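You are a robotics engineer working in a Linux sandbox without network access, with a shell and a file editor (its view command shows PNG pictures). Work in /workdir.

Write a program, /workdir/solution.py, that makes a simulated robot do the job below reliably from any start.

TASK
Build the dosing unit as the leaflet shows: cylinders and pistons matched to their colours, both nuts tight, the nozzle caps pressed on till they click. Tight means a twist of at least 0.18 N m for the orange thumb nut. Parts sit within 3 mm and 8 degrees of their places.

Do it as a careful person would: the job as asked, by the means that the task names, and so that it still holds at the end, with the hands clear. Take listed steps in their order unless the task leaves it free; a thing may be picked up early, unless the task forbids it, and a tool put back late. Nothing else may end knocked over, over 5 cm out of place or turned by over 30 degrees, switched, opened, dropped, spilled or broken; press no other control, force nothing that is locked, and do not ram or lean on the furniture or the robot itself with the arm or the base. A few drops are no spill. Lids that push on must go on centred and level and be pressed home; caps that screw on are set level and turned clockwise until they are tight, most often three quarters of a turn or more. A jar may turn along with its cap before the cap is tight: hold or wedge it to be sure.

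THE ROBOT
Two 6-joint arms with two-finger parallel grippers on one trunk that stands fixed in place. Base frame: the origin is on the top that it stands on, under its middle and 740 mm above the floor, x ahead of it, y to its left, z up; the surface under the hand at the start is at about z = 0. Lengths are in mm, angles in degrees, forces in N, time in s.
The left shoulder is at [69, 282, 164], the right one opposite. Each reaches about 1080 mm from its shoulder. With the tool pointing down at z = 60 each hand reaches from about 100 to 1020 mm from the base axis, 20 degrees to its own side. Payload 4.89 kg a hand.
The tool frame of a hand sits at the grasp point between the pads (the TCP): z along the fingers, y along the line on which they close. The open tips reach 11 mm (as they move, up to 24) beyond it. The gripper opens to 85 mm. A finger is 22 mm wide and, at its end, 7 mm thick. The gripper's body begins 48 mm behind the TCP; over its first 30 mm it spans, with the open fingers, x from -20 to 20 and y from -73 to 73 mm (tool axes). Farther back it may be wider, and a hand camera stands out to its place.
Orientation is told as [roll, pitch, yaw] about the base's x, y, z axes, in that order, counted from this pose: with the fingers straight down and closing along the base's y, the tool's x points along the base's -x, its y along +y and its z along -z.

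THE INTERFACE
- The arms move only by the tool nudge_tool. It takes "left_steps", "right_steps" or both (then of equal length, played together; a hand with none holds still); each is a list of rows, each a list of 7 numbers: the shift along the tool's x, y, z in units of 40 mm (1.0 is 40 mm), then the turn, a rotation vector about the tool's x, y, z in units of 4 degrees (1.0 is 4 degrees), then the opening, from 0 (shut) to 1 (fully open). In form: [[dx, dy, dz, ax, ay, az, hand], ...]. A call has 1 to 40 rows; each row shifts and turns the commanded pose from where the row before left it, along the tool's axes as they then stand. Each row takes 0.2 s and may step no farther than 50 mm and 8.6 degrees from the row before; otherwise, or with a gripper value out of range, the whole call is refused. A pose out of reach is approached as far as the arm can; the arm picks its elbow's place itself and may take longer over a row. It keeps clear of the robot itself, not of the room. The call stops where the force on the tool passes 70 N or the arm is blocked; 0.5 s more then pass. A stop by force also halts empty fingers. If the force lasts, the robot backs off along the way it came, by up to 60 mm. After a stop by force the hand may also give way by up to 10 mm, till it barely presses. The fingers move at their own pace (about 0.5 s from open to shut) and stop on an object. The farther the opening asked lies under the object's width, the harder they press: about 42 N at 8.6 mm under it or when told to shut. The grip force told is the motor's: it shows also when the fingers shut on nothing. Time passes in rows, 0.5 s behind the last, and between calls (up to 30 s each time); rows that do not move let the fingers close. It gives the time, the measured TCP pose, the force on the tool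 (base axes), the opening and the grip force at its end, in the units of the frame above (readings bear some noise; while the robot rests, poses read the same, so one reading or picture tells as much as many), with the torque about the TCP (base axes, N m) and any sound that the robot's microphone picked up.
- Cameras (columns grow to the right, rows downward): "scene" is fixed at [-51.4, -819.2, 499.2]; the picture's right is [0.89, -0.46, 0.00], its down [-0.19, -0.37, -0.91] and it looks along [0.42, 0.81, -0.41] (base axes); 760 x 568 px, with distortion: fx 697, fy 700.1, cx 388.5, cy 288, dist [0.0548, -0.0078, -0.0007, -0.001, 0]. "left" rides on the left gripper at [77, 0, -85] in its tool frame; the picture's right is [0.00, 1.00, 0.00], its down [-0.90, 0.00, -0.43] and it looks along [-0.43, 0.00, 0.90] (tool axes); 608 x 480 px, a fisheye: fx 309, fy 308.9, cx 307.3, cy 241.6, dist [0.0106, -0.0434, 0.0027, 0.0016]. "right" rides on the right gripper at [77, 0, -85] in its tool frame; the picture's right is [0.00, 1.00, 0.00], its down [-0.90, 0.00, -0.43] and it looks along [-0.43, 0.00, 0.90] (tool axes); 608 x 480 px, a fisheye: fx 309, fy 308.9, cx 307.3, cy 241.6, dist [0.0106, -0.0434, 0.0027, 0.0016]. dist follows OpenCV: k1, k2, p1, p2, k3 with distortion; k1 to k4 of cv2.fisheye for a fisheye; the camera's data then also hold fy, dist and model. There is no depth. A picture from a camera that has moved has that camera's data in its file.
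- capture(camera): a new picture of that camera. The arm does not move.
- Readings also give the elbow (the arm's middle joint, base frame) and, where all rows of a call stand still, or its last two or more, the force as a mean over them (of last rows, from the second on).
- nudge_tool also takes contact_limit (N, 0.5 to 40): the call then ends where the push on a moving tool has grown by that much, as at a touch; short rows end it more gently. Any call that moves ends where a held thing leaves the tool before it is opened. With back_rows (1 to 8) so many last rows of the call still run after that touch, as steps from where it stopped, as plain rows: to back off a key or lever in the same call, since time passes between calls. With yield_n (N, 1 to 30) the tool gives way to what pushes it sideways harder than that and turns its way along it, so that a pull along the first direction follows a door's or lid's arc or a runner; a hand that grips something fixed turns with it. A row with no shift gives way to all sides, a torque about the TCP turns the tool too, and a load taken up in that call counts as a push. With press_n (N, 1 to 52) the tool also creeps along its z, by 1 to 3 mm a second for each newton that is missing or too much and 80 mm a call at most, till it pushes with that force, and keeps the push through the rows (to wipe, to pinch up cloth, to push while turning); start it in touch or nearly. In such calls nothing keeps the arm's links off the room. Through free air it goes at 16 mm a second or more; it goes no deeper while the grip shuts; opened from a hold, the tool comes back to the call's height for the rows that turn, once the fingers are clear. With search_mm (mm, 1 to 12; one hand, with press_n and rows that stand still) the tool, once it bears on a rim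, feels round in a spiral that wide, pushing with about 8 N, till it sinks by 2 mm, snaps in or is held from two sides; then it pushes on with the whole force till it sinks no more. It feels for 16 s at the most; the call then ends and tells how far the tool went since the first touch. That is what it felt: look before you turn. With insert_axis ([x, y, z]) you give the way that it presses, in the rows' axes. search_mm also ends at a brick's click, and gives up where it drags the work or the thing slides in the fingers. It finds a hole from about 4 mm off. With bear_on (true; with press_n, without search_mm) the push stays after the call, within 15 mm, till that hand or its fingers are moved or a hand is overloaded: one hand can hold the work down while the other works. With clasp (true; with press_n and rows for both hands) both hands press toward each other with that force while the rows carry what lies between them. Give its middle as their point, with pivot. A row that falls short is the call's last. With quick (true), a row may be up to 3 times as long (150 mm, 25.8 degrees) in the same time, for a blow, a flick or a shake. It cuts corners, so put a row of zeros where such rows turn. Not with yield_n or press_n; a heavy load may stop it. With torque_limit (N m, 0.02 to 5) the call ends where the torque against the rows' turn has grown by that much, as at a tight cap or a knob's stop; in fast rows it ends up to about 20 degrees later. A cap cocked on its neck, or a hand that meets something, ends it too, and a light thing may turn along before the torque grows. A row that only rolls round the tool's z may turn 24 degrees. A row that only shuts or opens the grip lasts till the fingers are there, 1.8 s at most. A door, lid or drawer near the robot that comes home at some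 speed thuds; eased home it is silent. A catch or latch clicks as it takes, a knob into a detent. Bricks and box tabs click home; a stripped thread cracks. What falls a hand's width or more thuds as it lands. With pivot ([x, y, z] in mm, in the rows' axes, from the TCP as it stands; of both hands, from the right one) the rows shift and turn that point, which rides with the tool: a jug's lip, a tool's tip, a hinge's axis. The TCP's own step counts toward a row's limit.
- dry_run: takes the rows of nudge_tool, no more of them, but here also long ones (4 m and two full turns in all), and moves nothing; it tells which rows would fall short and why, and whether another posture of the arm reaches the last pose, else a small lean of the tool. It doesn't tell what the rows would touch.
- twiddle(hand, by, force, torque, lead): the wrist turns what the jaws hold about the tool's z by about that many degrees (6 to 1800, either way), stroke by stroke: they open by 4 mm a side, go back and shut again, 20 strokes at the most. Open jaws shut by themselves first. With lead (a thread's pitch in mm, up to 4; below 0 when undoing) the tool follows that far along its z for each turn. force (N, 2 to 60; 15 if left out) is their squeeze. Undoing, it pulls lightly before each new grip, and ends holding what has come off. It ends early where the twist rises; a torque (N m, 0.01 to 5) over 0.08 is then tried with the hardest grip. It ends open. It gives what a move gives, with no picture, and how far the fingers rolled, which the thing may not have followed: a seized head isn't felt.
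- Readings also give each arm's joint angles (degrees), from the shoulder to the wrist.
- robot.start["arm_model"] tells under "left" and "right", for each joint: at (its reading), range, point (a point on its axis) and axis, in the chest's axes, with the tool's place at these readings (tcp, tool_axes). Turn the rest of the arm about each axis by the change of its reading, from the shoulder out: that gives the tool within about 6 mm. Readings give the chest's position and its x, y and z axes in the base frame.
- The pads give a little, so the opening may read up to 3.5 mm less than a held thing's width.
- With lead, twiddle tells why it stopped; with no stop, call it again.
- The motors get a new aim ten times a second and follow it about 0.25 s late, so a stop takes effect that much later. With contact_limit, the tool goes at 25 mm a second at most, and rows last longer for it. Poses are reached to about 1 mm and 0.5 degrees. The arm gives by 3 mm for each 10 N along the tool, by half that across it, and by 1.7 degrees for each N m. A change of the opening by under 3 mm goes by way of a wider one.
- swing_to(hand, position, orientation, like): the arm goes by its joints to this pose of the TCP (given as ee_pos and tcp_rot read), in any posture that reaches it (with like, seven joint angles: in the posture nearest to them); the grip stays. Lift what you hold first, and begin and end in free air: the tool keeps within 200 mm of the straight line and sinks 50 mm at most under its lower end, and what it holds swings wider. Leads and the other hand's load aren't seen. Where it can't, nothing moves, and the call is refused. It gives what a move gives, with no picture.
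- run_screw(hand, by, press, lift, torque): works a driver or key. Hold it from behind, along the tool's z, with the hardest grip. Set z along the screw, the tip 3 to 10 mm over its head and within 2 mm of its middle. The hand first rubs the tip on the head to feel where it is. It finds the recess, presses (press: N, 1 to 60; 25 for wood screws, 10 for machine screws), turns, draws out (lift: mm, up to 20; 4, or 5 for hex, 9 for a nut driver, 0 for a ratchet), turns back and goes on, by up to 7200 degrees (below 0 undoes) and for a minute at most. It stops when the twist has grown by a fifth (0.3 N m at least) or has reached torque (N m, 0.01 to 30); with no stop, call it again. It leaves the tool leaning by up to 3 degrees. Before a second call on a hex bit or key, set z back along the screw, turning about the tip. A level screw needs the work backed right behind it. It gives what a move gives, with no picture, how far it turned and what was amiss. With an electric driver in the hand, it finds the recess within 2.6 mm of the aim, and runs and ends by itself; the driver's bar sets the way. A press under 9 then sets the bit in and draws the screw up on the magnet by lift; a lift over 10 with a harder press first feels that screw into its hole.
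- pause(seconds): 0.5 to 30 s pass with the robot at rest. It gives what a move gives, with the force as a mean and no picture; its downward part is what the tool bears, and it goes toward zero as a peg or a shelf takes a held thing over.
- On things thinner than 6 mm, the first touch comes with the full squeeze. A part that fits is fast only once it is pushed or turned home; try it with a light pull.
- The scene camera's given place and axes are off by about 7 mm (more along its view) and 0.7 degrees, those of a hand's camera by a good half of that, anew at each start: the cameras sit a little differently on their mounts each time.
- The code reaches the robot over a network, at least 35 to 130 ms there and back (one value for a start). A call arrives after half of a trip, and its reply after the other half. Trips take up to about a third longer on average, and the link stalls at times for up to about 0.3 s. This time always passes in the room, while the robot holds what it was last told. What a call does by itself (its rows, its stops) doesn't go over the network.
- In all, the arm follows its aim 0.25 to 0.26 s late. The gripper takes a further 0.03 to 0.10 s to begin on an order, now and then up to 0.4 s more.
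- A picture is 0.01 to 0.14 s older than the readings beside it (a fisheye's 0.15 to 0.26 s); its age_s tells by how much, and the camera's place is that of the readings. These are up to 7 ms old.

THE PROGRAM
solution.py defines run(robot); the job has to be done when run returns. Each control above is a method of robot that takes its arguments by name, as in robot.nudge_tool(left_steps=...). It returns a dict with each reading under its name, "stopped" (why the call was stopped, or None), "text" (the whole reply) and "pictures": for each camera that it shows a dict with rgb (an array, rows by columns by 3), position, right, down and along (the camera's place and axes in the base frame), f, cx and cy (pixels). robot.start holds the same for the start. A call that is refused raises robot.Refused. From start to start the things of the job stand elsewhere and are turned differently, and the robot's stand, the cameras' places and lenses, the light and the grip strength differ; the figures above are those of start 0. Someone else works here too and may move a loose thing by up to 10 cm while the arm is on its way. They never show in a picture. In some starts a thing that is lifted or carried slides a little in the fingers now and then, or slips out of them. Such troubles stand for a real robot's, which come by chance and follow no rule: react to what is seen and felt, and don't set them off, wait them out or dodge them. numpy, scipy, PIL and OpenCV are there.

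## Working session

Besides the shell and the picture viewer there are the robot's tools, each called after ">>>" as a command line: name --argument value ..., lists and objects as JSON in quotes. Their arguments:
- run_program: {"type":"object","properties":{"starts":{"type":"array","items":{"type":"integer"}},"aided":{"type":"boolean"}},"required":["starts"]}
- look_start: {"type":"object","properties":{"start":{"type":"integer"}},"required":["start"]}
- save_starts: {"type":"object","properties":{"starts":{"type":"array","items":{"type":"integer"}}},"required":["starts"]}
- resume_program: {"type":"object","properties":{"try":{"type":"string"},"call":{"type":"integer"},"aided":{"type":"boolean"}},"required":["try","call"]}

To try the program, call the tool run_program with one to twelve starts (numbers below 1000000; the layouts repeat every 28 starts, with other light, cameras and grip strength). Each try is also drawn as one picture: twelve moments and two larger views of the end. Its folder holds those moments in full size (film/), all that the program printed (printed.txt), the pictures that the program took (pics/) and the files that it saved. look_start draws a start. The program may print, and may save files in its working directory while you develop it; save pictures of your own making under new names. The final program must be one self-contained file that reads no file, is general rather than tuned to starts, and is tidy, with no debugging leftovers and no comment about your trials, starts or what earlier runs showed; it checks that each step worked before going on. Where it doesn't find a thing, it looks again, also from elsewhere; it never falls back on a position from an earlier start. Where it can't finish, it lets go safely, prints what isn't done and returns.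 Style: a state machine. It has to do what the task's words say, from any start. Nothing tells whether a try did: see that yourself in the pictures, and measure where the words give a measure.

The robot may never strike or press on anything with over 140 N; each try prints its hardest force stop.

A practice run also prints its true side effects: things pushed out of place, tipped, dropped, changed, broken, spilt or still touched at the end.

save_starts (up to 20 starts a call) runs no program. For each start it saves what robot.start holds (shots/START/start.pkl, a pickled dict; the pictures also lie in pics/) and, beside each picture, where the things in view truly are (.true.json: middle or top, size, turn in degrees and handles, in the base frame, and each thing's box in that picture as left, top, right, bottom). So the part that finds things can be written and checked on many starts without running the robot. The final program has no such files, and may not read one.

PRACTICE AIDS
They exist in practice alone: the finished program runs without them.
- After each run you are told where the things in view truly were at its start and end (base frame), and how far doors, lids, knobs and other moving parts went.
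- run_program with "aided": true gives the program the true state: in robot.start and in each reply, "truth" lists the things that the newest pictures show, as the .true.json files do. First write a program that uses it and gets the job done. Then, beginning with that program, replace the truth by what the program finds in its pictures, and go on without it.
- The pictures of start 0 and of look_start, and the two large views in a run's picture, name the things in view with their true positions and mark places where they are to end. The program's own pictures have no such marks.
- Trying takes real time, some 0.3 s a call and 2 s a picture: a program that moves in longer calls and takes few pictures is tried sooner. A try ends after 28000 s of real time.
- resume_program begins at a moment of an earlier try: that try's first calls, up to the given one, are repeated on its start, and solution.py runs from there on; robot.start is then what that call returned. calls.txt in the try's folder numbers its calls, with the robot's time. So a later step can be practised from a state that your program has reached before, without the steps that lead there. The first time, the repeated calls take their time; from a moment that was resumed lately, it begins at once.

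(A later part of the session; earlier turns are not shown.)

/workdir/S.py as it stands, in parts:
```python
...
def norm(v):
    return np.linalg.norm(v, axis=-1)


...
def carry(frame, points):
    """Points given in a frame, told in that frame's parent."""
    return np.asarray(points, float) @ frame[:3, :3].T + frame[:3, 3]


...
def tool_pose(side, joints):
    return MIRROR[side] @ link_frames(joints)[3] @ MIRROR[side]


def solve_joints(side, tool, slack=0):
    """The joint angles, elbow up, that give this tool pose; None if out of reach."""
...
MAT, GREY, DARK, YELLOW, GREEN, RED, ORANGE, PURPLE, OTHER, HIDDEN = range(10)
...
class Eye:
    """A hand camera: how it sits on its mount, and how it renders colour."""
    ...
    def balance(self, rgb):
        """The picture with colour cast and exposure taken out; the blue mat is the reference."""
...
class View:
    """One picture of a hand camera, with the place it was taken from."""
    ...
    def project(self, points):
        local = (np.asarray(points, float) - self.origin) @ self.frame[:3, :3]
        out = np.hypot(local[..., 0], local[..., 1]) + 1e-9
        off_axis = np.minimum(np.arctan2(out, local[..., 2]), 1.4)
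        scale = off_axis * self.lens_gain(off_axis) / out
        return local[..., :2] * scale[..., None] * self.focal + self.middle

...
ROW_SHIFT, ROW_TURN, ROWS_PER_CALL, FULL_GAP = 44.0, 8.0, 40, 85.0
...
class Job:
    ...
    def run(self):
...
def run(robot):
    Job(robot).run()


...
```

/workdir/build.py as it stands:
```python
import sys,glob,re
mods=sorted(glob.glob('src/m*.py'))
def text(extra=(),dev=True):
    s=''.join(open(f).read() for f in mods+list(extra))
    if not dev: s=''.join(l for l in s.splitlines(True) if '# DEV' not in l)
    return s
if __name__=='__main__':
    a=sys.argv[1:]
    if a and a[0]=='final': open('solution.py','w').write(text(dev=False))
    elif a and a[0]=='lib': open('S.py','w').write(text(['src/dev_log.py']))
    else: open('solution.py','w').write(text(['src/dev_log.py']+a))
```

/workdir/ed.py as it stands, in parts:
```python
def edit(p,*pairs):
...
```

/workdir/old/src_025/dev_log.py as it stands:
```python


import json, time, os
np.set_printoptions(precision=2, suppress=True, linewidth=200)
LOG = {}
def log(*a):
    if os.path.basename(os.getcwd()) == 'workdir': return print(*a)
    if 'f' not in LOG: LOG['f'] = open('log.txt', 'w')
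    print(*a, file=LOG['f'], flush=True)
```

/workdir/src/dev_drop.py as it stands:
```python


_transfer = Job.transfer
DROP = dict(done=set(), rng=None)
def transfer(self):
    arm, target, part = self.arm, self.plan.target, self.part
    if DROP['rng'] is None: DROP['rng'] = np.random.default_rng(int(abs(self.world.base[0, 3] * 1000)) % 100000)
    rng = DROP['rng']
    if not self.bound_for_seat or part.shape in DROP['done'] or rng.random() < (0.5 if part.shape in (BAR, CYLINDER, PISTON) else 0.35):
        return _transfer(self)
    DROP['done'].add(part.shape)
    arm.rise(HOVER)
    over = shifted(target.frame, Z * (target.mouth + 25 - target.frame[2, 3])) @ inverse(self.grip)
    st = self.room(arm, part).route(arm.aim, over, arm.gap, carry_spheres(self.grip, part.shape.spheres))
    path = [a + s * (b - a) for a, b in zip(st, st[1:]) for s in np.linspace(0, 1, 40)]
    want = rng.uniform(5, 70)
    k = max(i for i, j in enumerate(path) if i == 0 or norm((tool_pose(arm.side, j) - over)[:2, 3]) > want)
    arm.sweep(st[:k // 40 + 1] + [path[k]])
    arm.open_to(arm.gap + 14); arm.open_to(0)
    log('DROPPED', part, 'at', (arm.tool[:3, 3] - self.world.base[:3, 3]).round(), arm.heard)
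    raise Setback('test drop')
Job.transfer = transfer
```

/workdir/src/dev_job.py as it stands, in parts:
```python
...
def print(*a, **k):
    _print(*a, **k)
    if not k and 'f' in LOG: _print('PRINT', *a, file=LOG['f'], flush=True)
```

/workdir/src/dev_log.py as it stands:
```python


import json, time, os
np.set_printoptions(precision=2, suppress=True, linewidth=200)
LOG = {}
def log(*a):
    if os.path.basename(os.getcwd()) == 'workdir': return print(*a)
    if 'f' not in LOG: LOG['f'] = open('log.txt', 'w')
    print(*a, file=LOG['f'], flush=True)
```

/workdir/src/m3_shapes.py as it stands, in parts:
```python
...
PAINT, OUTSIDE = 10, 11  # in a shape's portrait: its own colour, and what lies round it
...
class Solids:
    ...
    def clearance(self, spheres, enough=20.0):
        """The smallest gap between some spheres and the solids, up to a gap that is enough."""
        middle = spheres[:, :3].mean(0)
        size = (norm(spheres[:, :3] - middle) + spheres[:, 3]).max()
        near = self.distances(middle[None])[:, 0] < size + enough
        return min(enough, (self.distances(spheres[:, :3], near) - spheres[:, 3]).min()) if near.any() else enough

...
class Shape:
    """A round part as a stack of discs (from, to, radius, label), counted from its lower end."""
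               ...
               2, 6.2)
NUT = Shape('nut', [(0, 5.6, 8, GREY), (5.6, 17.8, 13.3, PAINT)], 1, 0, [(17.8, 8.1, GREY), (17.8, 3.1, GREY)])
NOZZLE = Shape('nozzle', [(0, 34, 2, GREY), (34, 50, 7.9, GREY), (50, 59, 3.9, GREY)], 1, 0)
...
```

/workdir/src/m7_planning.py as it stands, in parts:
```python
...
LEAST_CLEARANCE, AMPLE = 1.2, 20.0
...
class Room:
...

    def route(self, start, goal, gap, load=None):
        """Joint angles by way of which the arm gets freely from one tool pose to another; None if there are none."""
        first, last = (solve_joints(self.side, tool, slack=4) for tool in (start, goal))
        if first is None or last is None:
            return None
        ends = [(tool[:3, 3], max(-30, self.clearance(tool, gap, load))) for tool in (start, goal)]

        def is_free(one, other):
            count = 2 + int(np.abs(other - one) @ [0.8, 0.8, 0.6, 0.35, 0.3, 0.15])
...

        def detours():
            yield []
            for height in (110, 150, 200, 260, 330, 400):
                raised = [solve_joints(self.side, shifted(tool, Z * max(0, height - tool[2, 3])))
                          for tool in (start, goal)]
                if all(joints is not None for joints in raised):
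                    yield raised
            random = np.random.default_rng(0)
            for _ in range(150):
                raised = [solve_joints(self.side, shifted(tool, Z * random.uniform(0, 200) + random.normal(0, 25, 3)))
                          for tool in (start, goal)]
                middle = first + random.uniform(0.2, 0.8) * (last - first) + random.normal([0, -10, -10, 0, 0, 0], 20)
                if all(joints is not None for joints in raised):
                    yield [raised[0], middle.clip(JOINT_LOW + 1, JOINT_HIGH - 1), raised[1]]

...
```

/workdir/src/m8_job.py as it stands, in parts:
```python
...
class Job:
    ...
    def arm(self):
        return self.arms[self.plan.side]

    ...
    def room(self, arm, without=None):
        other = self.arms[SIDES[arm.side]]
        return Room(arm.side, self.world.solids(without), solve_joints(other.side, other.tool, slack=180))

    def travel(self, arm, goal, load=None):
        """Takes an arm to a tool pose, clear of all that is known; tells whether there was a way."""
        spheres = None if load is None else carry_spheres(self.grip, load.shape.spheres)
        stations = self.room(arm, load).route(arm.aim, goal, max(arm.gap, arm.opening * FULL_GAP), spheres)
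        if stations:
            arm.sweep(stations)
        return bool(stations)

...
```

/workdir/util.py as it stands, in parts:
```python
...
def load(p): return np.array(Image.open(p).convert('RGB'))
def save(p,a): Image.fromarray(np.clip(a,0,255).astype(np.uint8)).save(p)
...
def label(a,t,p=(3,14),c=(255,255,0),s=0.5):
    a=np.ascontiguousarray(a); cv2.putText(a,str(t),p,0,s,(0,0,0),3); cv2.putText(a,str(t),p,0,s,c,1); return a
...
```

View /workdir/v/p.png

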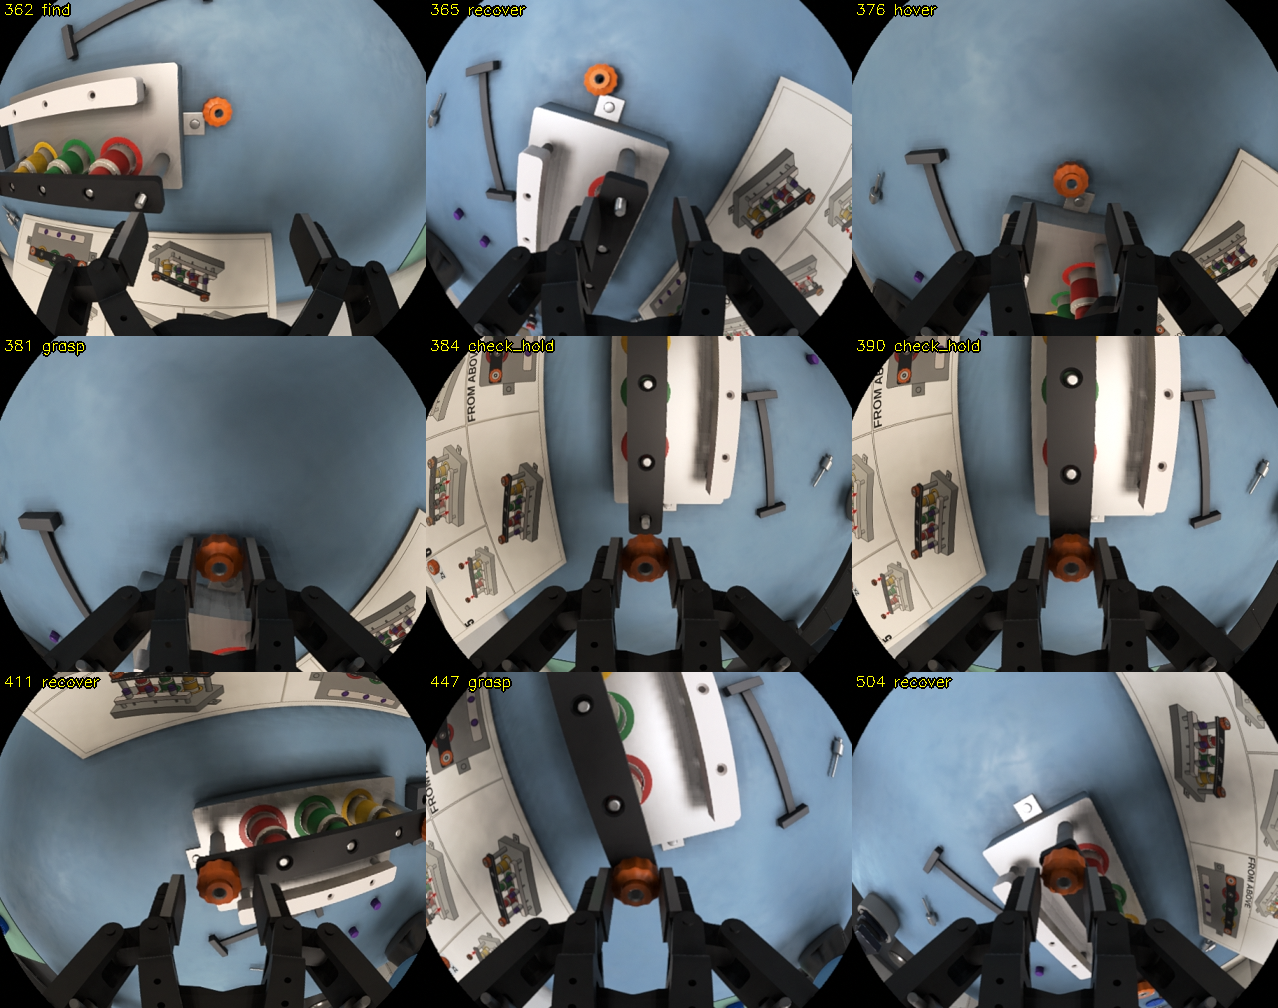

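```bash
cd /workdir; cat dv.py | head -50; cat t_w.py; sed -n 1,116p src/m1_camera.py
```

```text
from util import *
PAL=np.array([[70,110,150],[190,190,190],[20,20,20],[255,230,0],[0,200,0],[255,0,0],[255,130,0],[170,0,255],[0,255,255],[90,60,60]],np.uint8)
import importlib, sys
def views(S, run, tags=None):
    "rebuilds the views of a run with module S"
    d=glob.glob(f'runs/{run}*')[0]
    fs=sorted((f for f in glob.glob(d+'/pics/*.png') if not os.path.basename(f).startswith('000_')), key=lambda f:int(os.path.basename(f).split('_')[0]))
    M=[json.loads(l) for l in open(d+'/meta.jsonl')]
    eyes={'left':S.Eye(),'right':S.Eye()}; out=[]
    for f,m in zip(fs,M):
        if tags and m['tag'] not in tags: continue
        p=json.load(open(f[:-3]+'json')); p['rgb']=load(f)
        v=S.View(eyes[m['side']],p,np.array(m['tool']),m['gap']); v.meta=m; v.side=m['side']; v.rgb=p['rgb']; out.append(v)
    for v in out: v.update()
    return out
def oldviews(S):
    "views of the early start-0 runs, calibrated"
    eyes={'left':S.Eye(),'right':S.Eye()}
    def get(n,run='009'):
        D=pickle.load(open(glob.glob(f'runs/{run}*/{n}.pkl')[0],'rb')); s=list(D['pictures'])[0]; d=D['read']
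        T=S.pose(d[s+'_ee_pos'],S.Rotation.from_euler('xyz',d[s+'_tcp_rot'],degrees=True).as_matrix()@S.TOOL_DOWN)
        v=S.View(eyes[s],D['pictures'][s],T,d[s+'_finger_gap']); v.side=s; return v
    get('g07','007'); get('g16','007')
    S.calibrate(eyes['right'],[get('g%02d'%i,'007') for i in range(6)]); S.calibrate(eyes['left'],[get('g%02d'%i,'007') for i in (10,11,12,15,13)]+[get('cyly_t'),get('cylg_h')])
    return get
def draw(v,P,k=6,pad=10,box=None,im=None,col=(255,0,255),gain=1.):
    u=v.project(P); lo=np.maximum(u.min(0)-pad,0).astype(int); hi=(u.max(0)+pad).astype(int)
    if box is not None: lo=np.array(box[:2]); hi=np.array(box[2:])
    im=np.clip(up((v.image if im is None else im)[lo[1]:hi[1],lo[0]:hi[0]],k)*gain,0,255).astype(np.uint8).copy()
    for q in (u-lo+.5)*k-.5: cv2.circle(im,(int(q[0]*16),int(q[1]*16)),20,col,-1,cv2.LINE_AA,4)
    return im
KN={'pump cylinder':'CYLINDER','piston':'PISTON','orange thumb nut':'NUT','purple nozzle cap':'CAP','filling nozzle':'NOZZLE'}
def survey(S,run):
    V=views(S,run,('survey','ring')); pr=S.log; S.log=lambda *a:None; U={}
    for side in ('left','right'):
        W=[v for v in V if v.side==side and v.meta['tag'] in ('survey','ring')]; U[side]=S.calibrate(W[0].eye,W)
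    S.log=pr
    for v in V: v.update()
    return V,U
def truth(S,V):
    T={(t['name'],tuple(t['centre'])):t for v in V for t in v.meta['truth']}; out=[]
    for t in T.values():
        k=[b for a,b in KN.items() if t['name'].endswith(a)]
        if not k: continue
        sh=getattr(S,k[0]); col=getattr(S,t['name'].split()[0].upper(),S.GREY)
        ax=S.rotation(S.Z*t['yaw'])@S.rotation(S.X*t['tilt'])@S.Z
        out.append((sh,col,np.array(t['centre'])-ax*sh.length/2,ax))
    return out
SH=dict(cylinder='CYLINDER',piston='PISTON',bar='BAR',nut='NUT',nozzle='NOZZLE',cap='CAP')
def part_of(S,m):
import S,sys,pickle,os
from S import *
import dv
from util import save,label
def world(run):
    V,U=dv.survey(S,run); found=U['right']; lg=S.log; S.log=lambda *a:None
    job=Job.__new__(Job); job.hunches=[]; job.examined=[]
    w=job.world=World(found[0],V); w.parts=parts_of_unit(*found); job.take_stock(V,w.parts)
    for part in w.parts:
        if part.shape is BAR and part.frame is not None and part.frame[2,3]>BAR_REST/2: w.fix(rest_solids(part.frame))
    w.add_strangers(); S.log=lg
    return job,w,V
def top(w,path):
    xs,ys=np.arange(860,-100,-1.5),np.arange(700,-800,-1.5); g=lattice(xs,ys,[0.]); im=np.zeros((len(g),3))+40
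    for z in (3,10,20,35,60,90,130,180):
        for so,c in ((w.fixtures,(1,1,1)),(w.strangers,(1.5,.4,.4)),([s for p in w.parts for s in p.solids],(1.5,1.3,0))):
            for s in so:
                near=np.flatnonzero(norm(g[:,:2]-s[0][:2,3])<norm(s[1])+1)
                im[near[Solids([s]).distances(g[near]+z*Z)[0]<0]]=np.array(c)*(90+z*.8)
    save(path,np.clip(im,0,255).reshape(len(xs),len(ys),3).astype(np.uint8))
if __name__=='__main__':
    job,w,V=world(sys.argv[1]); top(w,'v/w.png')
    for s in w.strangers: print(s[0][:3,3].round(),s[1].round())
    print(w.wall)


# ---------------------------------------------------------------- cameras

CAMERA_MOUNT = pose([77.0, 0.0, -85.0], rotation(-Y * 25.5) @ rotation(Z * 90))
MAT, GREY, DARK, YELLOW, GREEN, RED, ORANGE, PURPLE, OTHER, HIDDEN = range(10)
COLOUR_NAMES = {YELLOW: 'yellow', GREEN: 'green', RED: 'red'}
MAT_TINT = np.array([0.78, 1.0, 1.19])
IMAGE_CIRCLE, PALM_ROW = 308, 410  # pixels: beyond these a picture shows nothing of the room


class Eye:
    """A hand camera: how it sits on its mount, and how it renders colour."""

    def __init__(self):
        self.correction = np.zeros(6)
        self.mat_tint = None

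    @property
    def mount(self):
        return CAMERA_MOUNT @ pose(self.correction[:3], rotation(self.correction[3:]))

    def balance(self, rgb):
        """The picture with colour cast and exposure taken out; the blue mat is the reference."""
        sample = rgb[:280:3, ::3].reshape(-1, 3).astype(float) + 1
        sample = sample[(sample[:, 1] > 40) & (sample.max(1) < 254)]
        tints = np.log(sample / sample[:, 1:2])
        if self.mat_tint is None:
            counts, reds, blues = np.histogram2d(tints[:, 0], tints[:, 2], 80, [(-1, 1), (-1, 1)])
            counts = ndimage.gaussian_filter(counts, 1)
            peaks = np.argwhere((counts == ndimage.maximum_filter(counts, 5)) & (counts > 0.3 * counts.max()))
            red, blue = max(peaks, key=lambda peak: peak[1] - peak[0])
            self.mat_tint = np.median(tints[norm(tints - [reds[red], 0, blues[blue]]) < 0.1], axis=0)
        on_mat = norm(tints - self.mat_tint) < 0.1
        level = np.median(sample[on_mat, 1]) if on_mat.mean() > 0.05 else 120
        return rgb * (MAT_TINT / np.exp(self.mat_tint) * 120 / level).astype(np.float32)


class View:
    """One picture of a hand camera, with the place it was taken from."""

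    def __init__(self, eye, picture, tool, gap):
        self.eye, self.tool, self.gap = eye, tool, gap
        self.focal = np.array([picture['f'], picture['fy']])
        self.middle = np.array([picture['cx'], picture['cy']])
        self.dist = picture['dist']
        self.image = cv2.GaussianBlur(eye.balance(picture['rgb']), (0, 0), 0.6)
        self.labels = self.classify()
        self.frame = self.fingers = None
        self.slim = self.specks = self.grain = None  # for finding grey parts
        self.update()

    def update(self):
        """Takes over the eye's present calibration."""
        self.frame = self.tool @ self.eye.mount
        self.fingers = self.cover(carry_spheres(self.tool, finger_spheres(round(self.gap))))

    @property
    def origin(self):
        return self.frame[:3, 3]

    def lens_gain(self, off_axis):
        return 1 + sum(k * off_axis ** (2 * n + 2) for n, k in enumerate(self.dist))

    def project(self, points):
        local = (np.asarray(points, float) - self.origin) @ self.frame[:3, :3]
        out = np.hypot(local[..., 0], local[..., 1]) + 1e-9
        off_axis = np.minimum(np.arctan2(out, local[..., 2]), 1.4)
        scale = off_axis * self.lens_gain(off_axis) / out
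        return local[..., :2] * scale[..., None] * self.focal + self.middle

    def rays(self, pixels):
        flat = (np.asarray(pixels, float) - self.middle) / self.focal
        out = norm(flat) + 1e-9
        off_axis = out
        for _ in range(6):
            off_axis = out / self.lens_gain(off_axis)
        local = np.concatenate([flat * (np.sin(off_axis) / out)[..., None],
                                np.cos(off_axis)[..., None]], -1)
        return local @ self.frame[:3, :3].T

    def at_height(self, pixels, height):
        rays = self.rays(pixels)
        return self.origin + rays * ((height - self.origin[2]) / np.minimum(rays[..., 2:], -0.02))

    def labels_at(self, points, labels=None):
        """The label that each point shows with; HIDDEN if a finger is in the way."""
        pixels = np.rint(self.project(points)).astype(int)
        rows, columns = self.labels.shape
        where = np.clip(pixels[..., 1], 0, rows - 1), np.clip(pixels[..., 0], 0, columns - 1)
        beside = np.abs((points - self.tool[:3, 3]) @ self.tool[:3, 1]) > self.gap / 2 + 1
        return np.where(self.fingers[where] & beside, HIDDEN, (self.labels if labels is None else labels)[where])

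    def cover(self, spheres):
        """The pixels that some spheres cover."""
        mask = np.zeros(self.labels.shape, np.uint8)
        sizes = self.focal[0] * np.arcsin(np.minimum(spheres[:, 3] / norm(spheres[:, :3] - self.origin), 0.9))
        for pixel, size in zip(self.project(spheres[:, :3]), sizes):
            cv2.circle(mask, (int(round(pixel[0])), int(round(pixel[1]))), int(size + 2.5), 1, -1)
        return mask > 0

    def classify(self):
        """Gives each pixel the label of its colour."""
        hue, saturation, value = cv2.split(cv2.cvtColor(self.image, cv2.COLOR_RGB2HSV))
        labels = np.full(hue.shape, GREY, np.uint8)
        labels[value < 55] = DARK
        labels[(hue > 190) & (hue < 232) & (saturation > 0.19) & (value > 35)] = MAT
        labels[(hue > 190) & (hue < 232) & (saturation > 0.58) & (value > 35)] = OTHER
        vivid = (saturation > 0.3) & (value > 28)
        for label, low, high in ((RED, 0, 9), (ORANGE, 9, 33), (YELLOW, 33, 70), (GREEN, 90, 175),
                                 (PURPLE, 236, 305), (RED, 330, 361)):
            labels[vivid & (hue >= low) & (hue < high)] = label
        rows, columns = np.indices(labels.shape)
        labels[(np.hypot(columns - self.middle[0], rows - self.middle[1]) > IMAGE_CIRCLE) | (rows > PALM_ROW)] = HIDDEN
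        labels[[0, -1]] = labels[:, [0, -1]] = HIDDEN
        return labels
```

```bash
cd /workdir; python3 build.py lib; cat > t_nut.py <<'E'
import json,glob,os,sys
from util import *
import S,dv
from S import *
def pics(run):
    d=glob.glob('runs/'+run+'*')[0]
    M=[json.loads(l) for l in open(d+'/meta.jsonl')]
    fs=sorted((f for f in glob.glob(d+'/pics/*.png') if not os.path.basename(f).startswith('000_')), key=lambda f:int(os.path.basename(f).split('_')[0]))
    return list(zip(fs,M))
def view(f,m,eyes={}):
    e=eyes.setdefault((os.path.dirname(f),m['side']),Eye())
    if e.mat_tint is None:
        for g,n in pics(f.split('/')[1]):
            if n['side']==m['side']: e.balance(load(g)); break
    e.correction=np.array(m['correction'])
    p=json.load(open(f[:-3]+'json')); p['rgb']=load(f)
    v=View(e,p,np.array(m['tool']),m['gap']); v.meta=m; v.rgb=p['rgb']; return v
if __name__=='__main__':
  ims=[]
  for f,m in pics('026_start3102'):
    if m['call'] in (289,290,291,292,293,294,316,317,321,334,358,360,362,376,381,384,411):
        v=view(f,m)
        for x in m['truth']:
            if 'nut' in x['name'] and norm(x['centre']-v.origin)<260:
                c=v.project(x['centre'])
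                if min(c)<45 or c[0]>560 or c[1]>430: continue
                im=v.rgb[int(c[1])-45:int(c[1])+45,int(c[0])-45:int(c[0])+45]
                ims.append(label(cv2.resize(im,None,fx=2.8,fy=2.8,interpolation=cv2.INTER_CUBIC),f'{m["call"]} {x["tilt"]}',s=.5))
  while len(ims)%5: ims.append(ims[0]*0)
  save('v/p.png',np.vstack([np.hstack(ims[i:i+5]) for i in range(0,len(ims),5)]))
E
python3 t_nut.py
```

```text
(no output)
```

View /workdir/v/p.png

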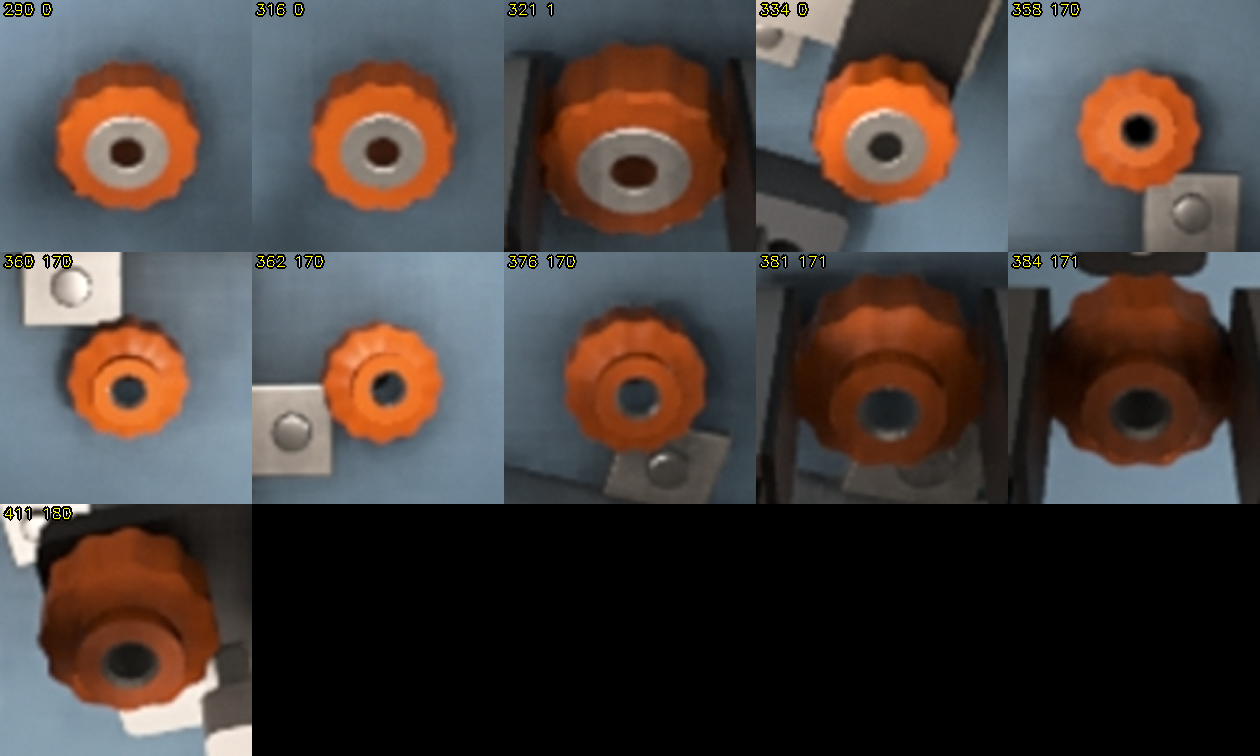

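```bash
cd /workdir; python3 - <<'E'
from ed import edit
edit('m3_shapes.py',("NUT = Shape('nut', [(0, 5.6, 8, GREY), (5.6, 17.8, 13.3, PAINT)], 1, 0, [(17.8, 8.1, GREY), (17.8, 3.1, GREY)])",
"NUT = Shape('nut', [(0, 5.6, 7.8, PAINT), (5.6, 17.8, 13.3, PAINT)], 1, 0,\n            [(0, 3.7, GREY), (17.8, 8.1, GREY), (17.8, 3.1, GREY)])"))
edit('m7_planning.py',
(("    def route(self, start, goal, gap, load=None):","        def detours():"),
'''    def route(self, start, goal, gaps, load=None):
        """Joint angles by way of which the arm gets freely from one tool pose to another; None if there are none.

        The way is free for the fingers at each of some gaps.
        """
        first, last = (solve_joints(self.side, tool, slack=4) for tool in (start, goal))
        if first is None or last is None:
            return None
        ends = {gap: [(tool[:3, 3], max(-30, self.clearance(tool, gap, load))) for tool in (start, goal)]
                for gap in gaps}

        def is_free(one, other):
            count = 2 + int(np.abs(other - one) @ [0.8, 0.8, 0.6, 0.35, 0.3, 0.15])
            for share in sorted(np.arange(1, count + 1) / count, key=lambda share: (share * 7.3) % 1):
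                tool = tool_pose(self.side, one + share * (other - one))
                for gap in gaps:
                    needed = min(AMPLE - 5, *(room - 1 + 0.1 * norm(tool[:3, 3] - place) for place, room in ends[gap]))
                    if self.clearance(tool, gap, load) < needed:
                        return False
            return True

'''))
edit('m8_job.py',("        stations = self.room(arm, load).route(arm.aim, goal, max(arm.gap, arm.opening * FULL_GAP), spheres)",
"        gaps = {round(arm.gap), round(arm.opening * FULL_GAP)} if load is None else {arm.gap}\n        stations = self.room(arm, load).route(arm.aim, goal, gaps, spheres)"))
E
cat ed.py; sed -n '/def route/,/def detours/p' src/m7_planning.py | tail -8; sed -i 's/over, arm.gap, carry/over, [arm.gap], carry/' src/dev_drop.py; python3 build.py lib
for s in 3094 3095 3097 3099 3104 3105 3107; do echo == $s; grep -E 'DROPPED|PRINT|SETB' runs/026_start$s/log.txt | grep -v 'test drop' | cut -c1-110 | uniq -c | tail -12; done
```

```text
def edit(p,*pairs):
    p='src/'+p; s=open(p).read()
    for a,b in pairs:
        if isinstance(a,tuple):
            i=s.index(a[0]); j=s.index(a[1],i) if a[1] else len(s); s=s[:i]+b+s[j:]
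        else:
            assert s.count(a)==1,(p,a,s.count(a)); s=s.replace(a,b)
    open(p,'w').write(s)
                tool = tool_pose(self.side, one + share * (other - one))
                for gap in gaps:
                    needed = min(AMPLE - 5, *(room - 1 + 0.1 * norm(tool[:3, 3] - place) for place, room in ends[gap]))
                    if self.clearance(tool, gap, load) < needed:
                        return False
            return True

        def detours():
== 3094
      1 DROPPED green cylinder at [ 13.  22. 201.] 
      1 DROPPED red piston at [-23.  44. 168.] 
      1 DROPPED drive bar at [-29.  30. 140.] 
      1 PRINT no grip was found for the drive bar
      1 PRINT the drive bar was not found
      1 PRINT Not done: drive bar, nut, nut, nozzle, nozzle, nozzle, cap, cap, cap
== 3095
      1 DROPPED yellow cylinder at [ 30.   2. 152.] 
      1 DROPPED red piston at [-36.  48. 169.] 
      7 PRINT no grip was found for the red piston
      1 PRINT the red piston was not found
      1 PRINT Not done: red piston, drive bar, nut, nut, nozzle, nozzle, nozzle, cap, cap, cap
== 3097
      1 DROPPED red cylinder at [ -5.  52. 260.] 
      1 PRINT the red cylinder was not found
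      1 PRINT Not done: red cylinder, yellow piston, green piston, red piston, drive bar, nut, nut, nozzle, nozzle, no
== 3099
      1 DROPPED green cylinder at [ 41.  49. 152.] 
      1 DROPPED green piston at [ -3.   4. 170.] 
      1 DROPPED nut at [ 34. 130. 153.] 
      1 PRINT the nozzle is not where it was seen
      1 DROPPED nozzle at [-67. 104. 140.] 
      1 PRINT the nozzle is not where it was seen
      1 PRINT the nozzle was not found
      1 PRINT Not done: nozzle, cap, cap, cap
== 3104
      1 DROPPED yellow cylinder at [ 13. -12. 207.] 
      9 PRINT no grip was found for the yellow cylinder
      1 PRINT Not done: yellow cylinder, yellow piston, green piston, red piston, drive bar, nut, nut, nozzle, nozzle,
== 3105
      1 DROPPED yellow cylinder at [ 50. -70. 110.] 
      1 !! SETBACK in transfer: the left arm did not get through: stopped in row 9 (left hand): the held thing left th
      1 PRINT transfer: the left arm did not get through: stopped in row 9 (left hand): the held thing left the tool; 
      1 !! SETBACK in transfer: the left arm was stopped on its way up: stopped in row 7 (left hand): the held thing l
      1 PRINT transfer: the left arm was stopped on its way up: stopped in row 7 (left hand): the held thing left the 
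      1 DROPPED drive bar at [-64.  -2. 128.] 
      1 PRINT the drive bar was not found
      1 PRINT Not done: drive bar, nut, nut, nozzle, nozzle, nozzle, cap, cap, cap
== 3107
      1 DROPPED yellow cylinder at [ -7. -41. 261.] 
      1 !! SETBACK in insert: the green cylinder met something above its place
      1 PRINT insert: the green cylinder met something above its place
      1 !! SETBACK in insert: the red cylinder met something above its place
      1 PRINT insert: the red cylinder met something above its place
      1 !! SETBACK in insert: the red cylinder met something above its place
      1 PRINT insert: the red cylinder met something above its place
      1 DROPPED yellow piston at [-39. -36. 164.] 
      1 DROPPED drive bar at [-16.   9. 145.] 
      1 PRINT the drive bar was not found
      1 PRINT Not done: drive bar, nut, nut, nozzle, nozzle, nozzle, cap, cap, cap
```

```bash
cd /workdir; cat > t_scene.py <<'E'
import sys
from t_nut import *
ims=[]
def best(run,name,after=0,n=2):
    P=[(f,m) for f,m in pics(run) if m['call']>after and m['tag']=='find']
    T=[x for f,m in P for x in m['truth'] if name in x['name']]
    if not T: print(run,'none'); return
    t=T[-1]; print(run,{k:v for k,v in t.items() if k!='name'})
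    c=np.array(t['centre']); out=[]
    for f,m in sorted(P,key=lambda p:norm(carry(np.array(p[1]['tool']),[77,0,-85])-c)):
        if not any(name in x['name'] and norm(c-x['centre'])<3 for x in m['truth']): continue
        v=view(f,m); u=v.project(c).astype(int)
        if any(norm(v.origin-o)<60 for o in out) or u[1]>330: continue
        out.append(v.origin); u=np.clip(u,[130,110],[478,370])
        ims.append(label(cv2.resize(v.rgb[u[1]-110:u[1]+110,u[0]-130:u[0]+130],None,fx=1.25,fy=1.25),f'{run[-4:]} {m["call"]}',s=.5))
        if len(out)==n: break
if __name__=='__main__':
  for r,nm in ((3094,'drive bar'),(3105,'drive bar'),(3107,'drive bar'),(3095,'red piston'),(3097,'red pump'),(3104,'yellow pump')): best(f'026_start{r}',nm)
  while len(ims)%4: ims.append(ims[0]*0)
  save('v/p.png',np.vstack([np.hstack(ims[i:i+4]) for i in range(0,len(ims),4)]))
E
python3 t_scene.py; grep -h '^base' runs/026_start{3094,3105,3107,3095,3097,3104}/log.txt; grep -n 'PLATE_TOP\b.*=' src/m2*.py
```

```text
026_start3094 {'centre': [386.0, 56.0, 32.0], 'size': [224.0, 26.0, 8.0], 'yaw': -95.0, 'tilt': 0, 'foot_top_z': [28.0, 36.0]}
026_start3105 {'centre': [366.0, 38.0, 70.0], 'size': [224.0, 26.0, 8.0], 'yaw': -103.0, 'tilt': 0, 'foot_top_z': [66.0, 74.0]}
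026_start3107 {'centre': [342.0, -97.0, 41.0], 'size': [224.0, 26.0, 8.0], 'yaw': -99.0, 'tilt': 123, 'foot_top_z': [28.0, 54.0]}
026_start3095 {'centre': [340.0, 14.0, 38.0], 'size': [22.0, 22.0, 71.0], 'yaw': 165.0, 'tilt': 84, 'foot_top_z': [20.0, 56.0]}
026_start3097 {'centre': [430.0, -67.0, 29.0], 'size': [30.0, 30.0, 56.0], 'yaw': -116.0, 'tilt': 127, 'foot_top_z': [-4.0, 62.0]}
026_start3104 {'centre': [472.0, -38.0, 15.0], 'size': [30.0, 30.0, 56.0], 'yaw': 0.0, 'tilt': 90, 'foot_top_z': [0.0, 31.0]}
base [424.84  39.93   0.  ] -0.09578271608607812 wall 744.0 strangers 13
base [425.01  39.94   0.  ] -0.0061656066609045365 wall 747.0 strangers 12
base [ 375.11 -110.03    0.  ] 0.08202175283061997 wall 696.0 strangers 15
base [375.04  -9.8    0.  ] 0.010460858342133013 wall 696.0 strangers 12
base [ 375.09 -109.85    0.  ] 0.06690543674760983 wall 696.0 strangers 14
base [424.97 -59.94   0.  ] 0.037254681771155124 wall 747.0 strangers 14
79:PITCH, PLATE_TOP, RING_RADIUS = 54.0, 28.2, 23.25
```

View /workdir/v/p.png

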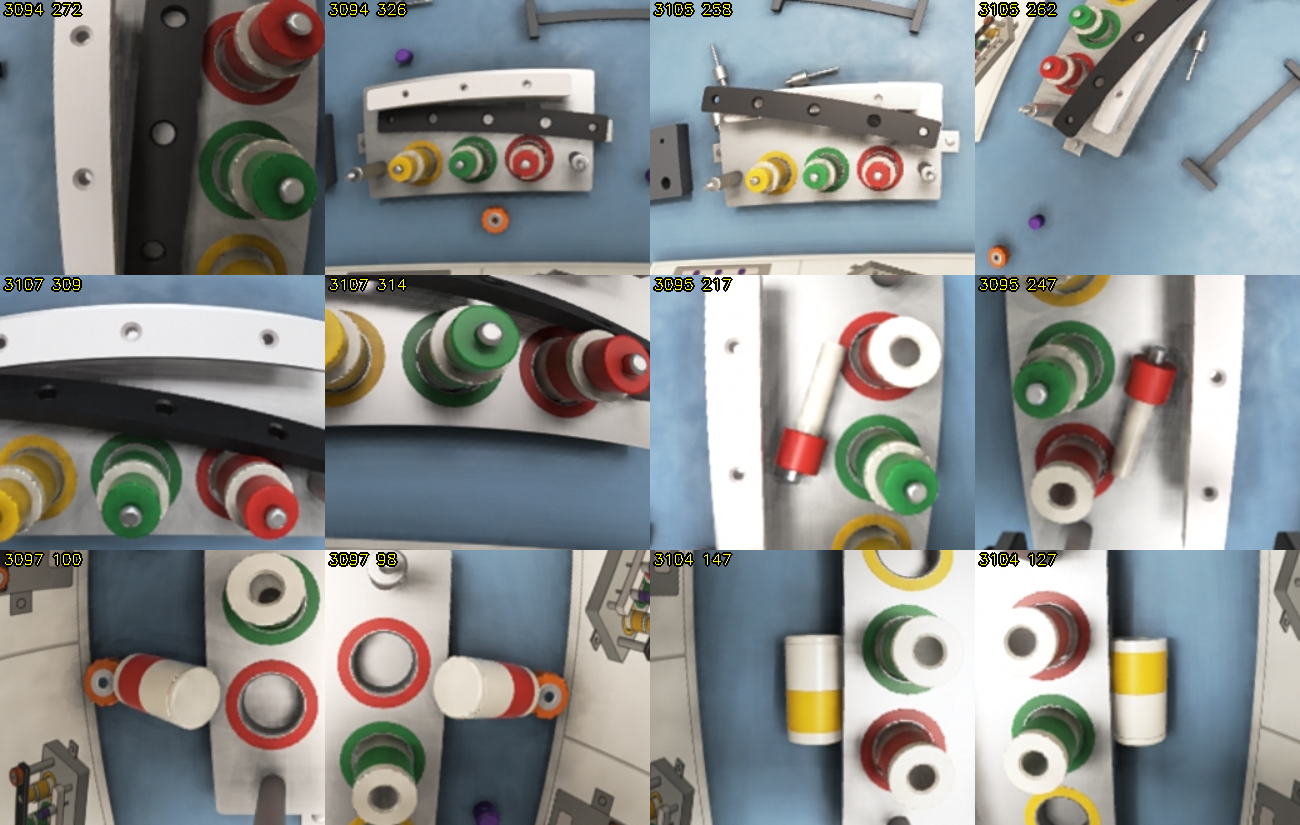

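```bash
cd /workdir; tail -32 runs/026_start3099/log.txt | cut -c1-130; echo; sed -n '/DROPPED/,$p' runs/026_start3097/log.txt | cut -c1-130 | head -24; echo; sed -n '/DROPPED yellow cyl/,/yellow piston/p' runs/026_start3107/log.txt | grep -v PRINT| cut -c1-130 | head -40; cat t_mc.py
```

```text
   lead nozzle 0.38 [694.87 522.1    7.9 ] [0.13 0.99 0.  ]
   lead nozzle 0.37 [681.05 546.83  15.21] [ 0.66  0.14 -0.74]
   lead nozzle 0.36 [699.07 552.21   7.9 ] [0.19 0.98 0.  ]
   lead nozzle 0.36 [688.67 504.77   7.9 ] [-0.15 -0.99  0.  ]
   lead nozzle 0.34 [686.23 483.37   7.9 ] [-0.24 -0.97  0.  ]
   lead nozzle 0.33 [666.29 496.27  28.52] [-0.76 -0.09  0.64]
   lead nozzle 0.31 [ 319.31 -243.33   36.1 ] [-0.2  -0.98  0.  ]
   lead nozzle 0.28 [ 355.89 -513.41    7.9 ] [ 0.18 -0.98  0.  ]
   lead nozzle 0.27 [669.92 471.15  33.13] [-0.64 -0.12  0.76]
   lead nozzle 0.26 [ 356.64 -511.59    9.59] [-0.06 -0.97 -0.24]
   lead nozzle 0.2 [399.17 -64.77  36.1 ] [-0.15  0.99  0.  ]
   lead nozzle 0.19 [ 360.46 -513.44    7.9 ] [-0.04 -1.    0.  ]
   lead nozzle 0.19 [-71.68 350.     7.9 ] [0.27 0.96 0.  ]
   lead nozzle 0.15 [406.83 472.32   7.9 ] [-0.98 -0.18  0.  ]
   lead nozzle 0.12 [398.83 -64.94  36.1 ] [1.   0.03 0.  ]
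   lead nozzle 0.12 [-90.36 328.87   7.9 ] [-0.44 -0.9   0.  ]
   lead nozzle 0.12 [-89.97 328.39   7.9 ] [-0.42 -0.91  0.  ]
   lead nozzle 0.11 [422.66 473.51   7.9 ] [0.99 0.15 0.  ]
   lead nozzle 0.04 [ 374.09 -400.02   36.1 ] [-0.36  0.93  0.  ]
   lead nozzle -0.2 [578.75 533.8    7.9 ] [-0.13 -0.99  0.  ]
   lead nozzle -0.24 [582.17 545.3    7.9 ] [0.46 0.89 0.  ]
   lead nozzle -0.24 [571.87 522.12   7.9 ] [-0.45 -0.89  0.  ]
   lead nozzle -0.25 [562.33 530.74   7.9 ] [-0.82 -0.57  0.  ]
   lead nozzle -0.33 [578.02 546.28   7.9 ] [0.72 0.69 0.  ]
   lead nozzle -0.57 [559.61 539.2    7.9 ] [-0.71 -0.71  0.  ]
   (find took 18s cpu)
** find done t1492 call 553
** find done t1492 call 553
** find done t1492 call 553
PRINT the nozzle was not found
PRINT Not done: nozzle, cap, cap, cap
** finish done t1514 call 554

DROPPED red cylinder at [ -5.  52. 260.] 
PRINT transfer: test drop
** recover done t200 call 93
   lead red cylinder 0.28 [ 428.19 -234.14   39.15] [ 0. -0.  1.]
   lead red cylinder 0.24 [455.24 -72.31  39.15] [ 0. -0.  1.]
   lead red cylinder 0.19 [ 434.61 -244.72   14.9 ] [ 0.48 -0.88  0.  ]
** find done t225 call 102
   lead red cylinder 0.11 [362.2  -66.19  67.35] [0. 0. 1.]
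   lead red cylinder 0.04 [357.63 -62.43  67.35] [ 0. -0.  1.]
** find done t265 call 124
   lead red cylinder 0.25 [354.47 -59.96  67.35] [ 0. -0.  1.]
   lead red cylinder 0.24 [382.64 -61.66  67.35] [ 0. -0.  1.]
   lead red cylinder 0.17 [368.34 -48.79  44.85] [ 0.  0. -1.]
   lead red cylinder 0.16 [365.03 -56.39  44.85] [ 0. -0. -1.]
   lead red cylinder 0.12 [348.87 -46.76  67.35] [ 0. -0.  1.]
** find done t309 call 146
   lead red cylinder 0.24 [ 431.51 -227.17   14.9 ] [ 0.94 -0.33  0.  ]
   lead red cylinder 0.2 [ 433.97 -222.55   14.9 ] [ 0.85 -0.53  0.  ]
   lead red cylinder 0.16 [ 430.56 -225.48   14.9 ] [ 0.99 -0.16  0.  ]
   lead red cylinder 0.08 [357.46 -63.65  67.35] [ 0. -0.  1.]
** find done t352 call 168
PRINT the red cylinder was not found
PRINT Not done: red cylinder, yellow piston, green piston, red piston, drive bar, nut, nut, nozzle, nozzle, nozzle, cap, cap, cap
** finish done t360 call 169

DROPPED yellow cylinder at [ -7. -41. 261.] 
** recover done t142 call 63
   lead yellow cylinder 0.79 [361.91 -81.59  43.1 ] [-0.12  0.99  0.  ]
** find done t160 call 71
== t160 call 71 green cylinder [271.82 -44.36  39.15] right c8 slant -25 g14/8 lift 3.0 to [ 375.11 -110.03   12.  ]
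recheck green cylinder 0.99 [271.47 -44.47  39.15] [ 0. -0.  1.]
!! SETBACK in insert: the green cylinder met something above its place
** recover done t183 call 83
insert green cylinder nudge 0 0 height 2.6 lift 0 off [0.02 0.12] 
recheck green cylinder 0.86 [271.66 -43.15  39.16] [-0.    0.01  1.  ]
== t203 call 95 red cylinder [285.24 116.08  39.15] left c2 slant 0 g14/8 lift 0.0 to [375.03 -56.03  12.  ]
recheck red cylinder 1.17 [285.35 115.99  39.15] [0. 0. 1.]
!! SETBACK in insert: the red cylinder met something above its place
** recover done t231 call 110
insert red cylinder nudge 0 0 height 0.0 lift 0 off [ 0.01 -0.05] 
recheck red cylinder 1.16 [285.48 116.48  39.15] [0. 0. 1.]
== t247 call 119 red cylinder [285.48 116.48  39.15] right c3 slant 0 g14/8 lift 0.0 to [375.03 -56.03  12.  ]
recheck red cylinder 1.18 [285.5  116.12  39.15] [0. 0. 1.]
!! SETBACK in insert: the red cylinder met something above its place
** recover done t271 call 131
insert red cylinder nudge 0 0 height 0.2 lift 0 off [ 0.75 -0.01] 
recheck red cylinder 0.91 [286.03 114.44  39.16] [-0.  0.  1.]
== t285 call 139 yellow cylinder [361.91 -81.59  43.1 ] left c23 slant 65 g14/8 lift 0.0 to [ 375.19 -164.03   12.  ]
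recheck yellow cylinder 0.77 [361.28 -82.04  43.1 ] [-0.14  0.99  0.  ]
insert yellow cylinder nudge 0 0 height 0.7 lift 0.0 off [0.14 0.38] 
   seat yellow cylinder shift [ 0.24  0.68 -0.5 ] share 0.75 True
== t323 call 156 green cylinder [271.66 -43.15  39.16] left c3 slant 0 g14/8 lift 0.0 to [405. 170.   0.]
recheck green cylinder 1.05 [271.25 -43.32  39.09] [-0.  0.  1.]
insert green cylinder nudge 0 0 height -0.1 lift 0.0 off [ 0.25 -0.13] 
recheck green cylinder 1.15 [405.9  169.72  39.15] [0. 0. 1.]
== t351 call 171 green cylinder [405.9  169.72  39.15] left c2 slant 0 g14/8 lift 0.0 to [ 375.11 -110.03   12.  ]
recheck green cylinder 1.18 [405.83 169.64  39.15] [0. 0. 1.]
insert green cylinder nudge 0 0 height -0.2 lift 0.0 off [-0.06  0.17] 
   seat green cylinder shift [-0.11  0.29  0.14] share 0.76 True
== t376 call 185 red cylinder [286.03 114.44  39.16] left c6 slant 0 g14/8 lift 0.0 to [510. 185.   0.]
recheck red cylinder 0.98 [286.04 114.99  39.21] [-0.01  0.    1.  ]
insert red cylinder nudge 0 0 height 0.3 lift 0.0 off [1.23 0.02] 
recheck red cylinder 1.12 [510.74 185.41  39.15] [0. 0. 1.]
== t405 call 202 red cylinder [510.74 185.41  39.15] left c7 slant 0 g14/8 lift 0.0 to [375.03 -56.03  12.  ]
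recheck red cylinder 1.16 [510.51 185.58  39.15] [0. 0. 1.]
# Monte Carlo: how often has a part no pick at all?
import S,sys,fake,time,pickle
from S import *
def final_solids(w,p):
    k=w.parts.index(p)
    return w.fixtures+w.strangers+[s for i,q in enumerate(w.parts) if q is not p for s in (q.shape.solids(q.seat) if i<k else q.solids)]
def best_pick(solids,p,H,step=15,margins=(2.5,)):
    best=-99,None
    rooms=[Room(s,solids,PARKS[1]) for s in sorted(SIDES,key=lambda s:arm_distance(s,p.key))]
    for h in H:
        for spin in np.arange(0,360,step):
            f=p.frame@pose(axes=rotation(Z*spin))
            if not np.isfinite(lean(f[:3,:3]@h.axes)): continue
            T=grip_pose(f,h)
            for r in rooms:
                c=r.shaft(T,h.width+5)
                if c>best[0]: best=c,h
                if c>3: return best
    return best
def sample(rng,shape,lying):
    while True:
        i=int(rng.integers(28)); w=fake.world_of(i); p=[q for q in w.parts if q.shape is shape][-1]
        so=Solids(w.solids(p))
        for _ in range(50):
            c=np.r_[w.base[0,3]+rng.uniform(-290,125),w.base[1,3]+rng.uniform(-310,400)]
            way=(rng.uniform(0,360),shape.lying) if lying else (0,90)
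            p.frame=resting_frame(shape,np.r_[c,shape.rest_height(slanted(*way))],*way)
            gap=so.clearance(carry_spheres(p.frame,shape.spheres)*[1,1,1,.8],30)
            if c[0]>90 and 0<gap<15: return i,w,p,gap
if __name__=='__main__':
    rng=np.random.default_rng(int(sys.argv[1])); shape=getattr(S,sys.argv[2]); lying=sys.argv[3]=='1'; t=time.time(); out=[]
    H=HOLDS[shape]+(RESCUE_HOLDS if shape is NOZZLE else [])
    while time.time()-t<float(sys.argv[4]):
        i,w,p,gap=sample(rng,shape,lying); r=[]
        for so in (final_solids(w,p),w.solids(p)):
            for step in (15,7.5):
                r.append(best_pick(so,p,H,step)[0] if not r or r[-1]<3 else r[-1])
        out.append(r)
        if max(r)<1.2:
            so=w.solids(p); d=Solids(so).distances(p.key[None])[:,0]; k=d.argmin()
            print(i,(p.key-w.base[:3,3]).round(),p.axis.round(1),'gap',round(gap,1),np.round(r,1),'near',so[k][1].round())
    out=np.array(out); print(len(out),'ok share',(out>1.2).mean(0).round(2),'relaxed',(out>-1).mean(0).round(2))
```

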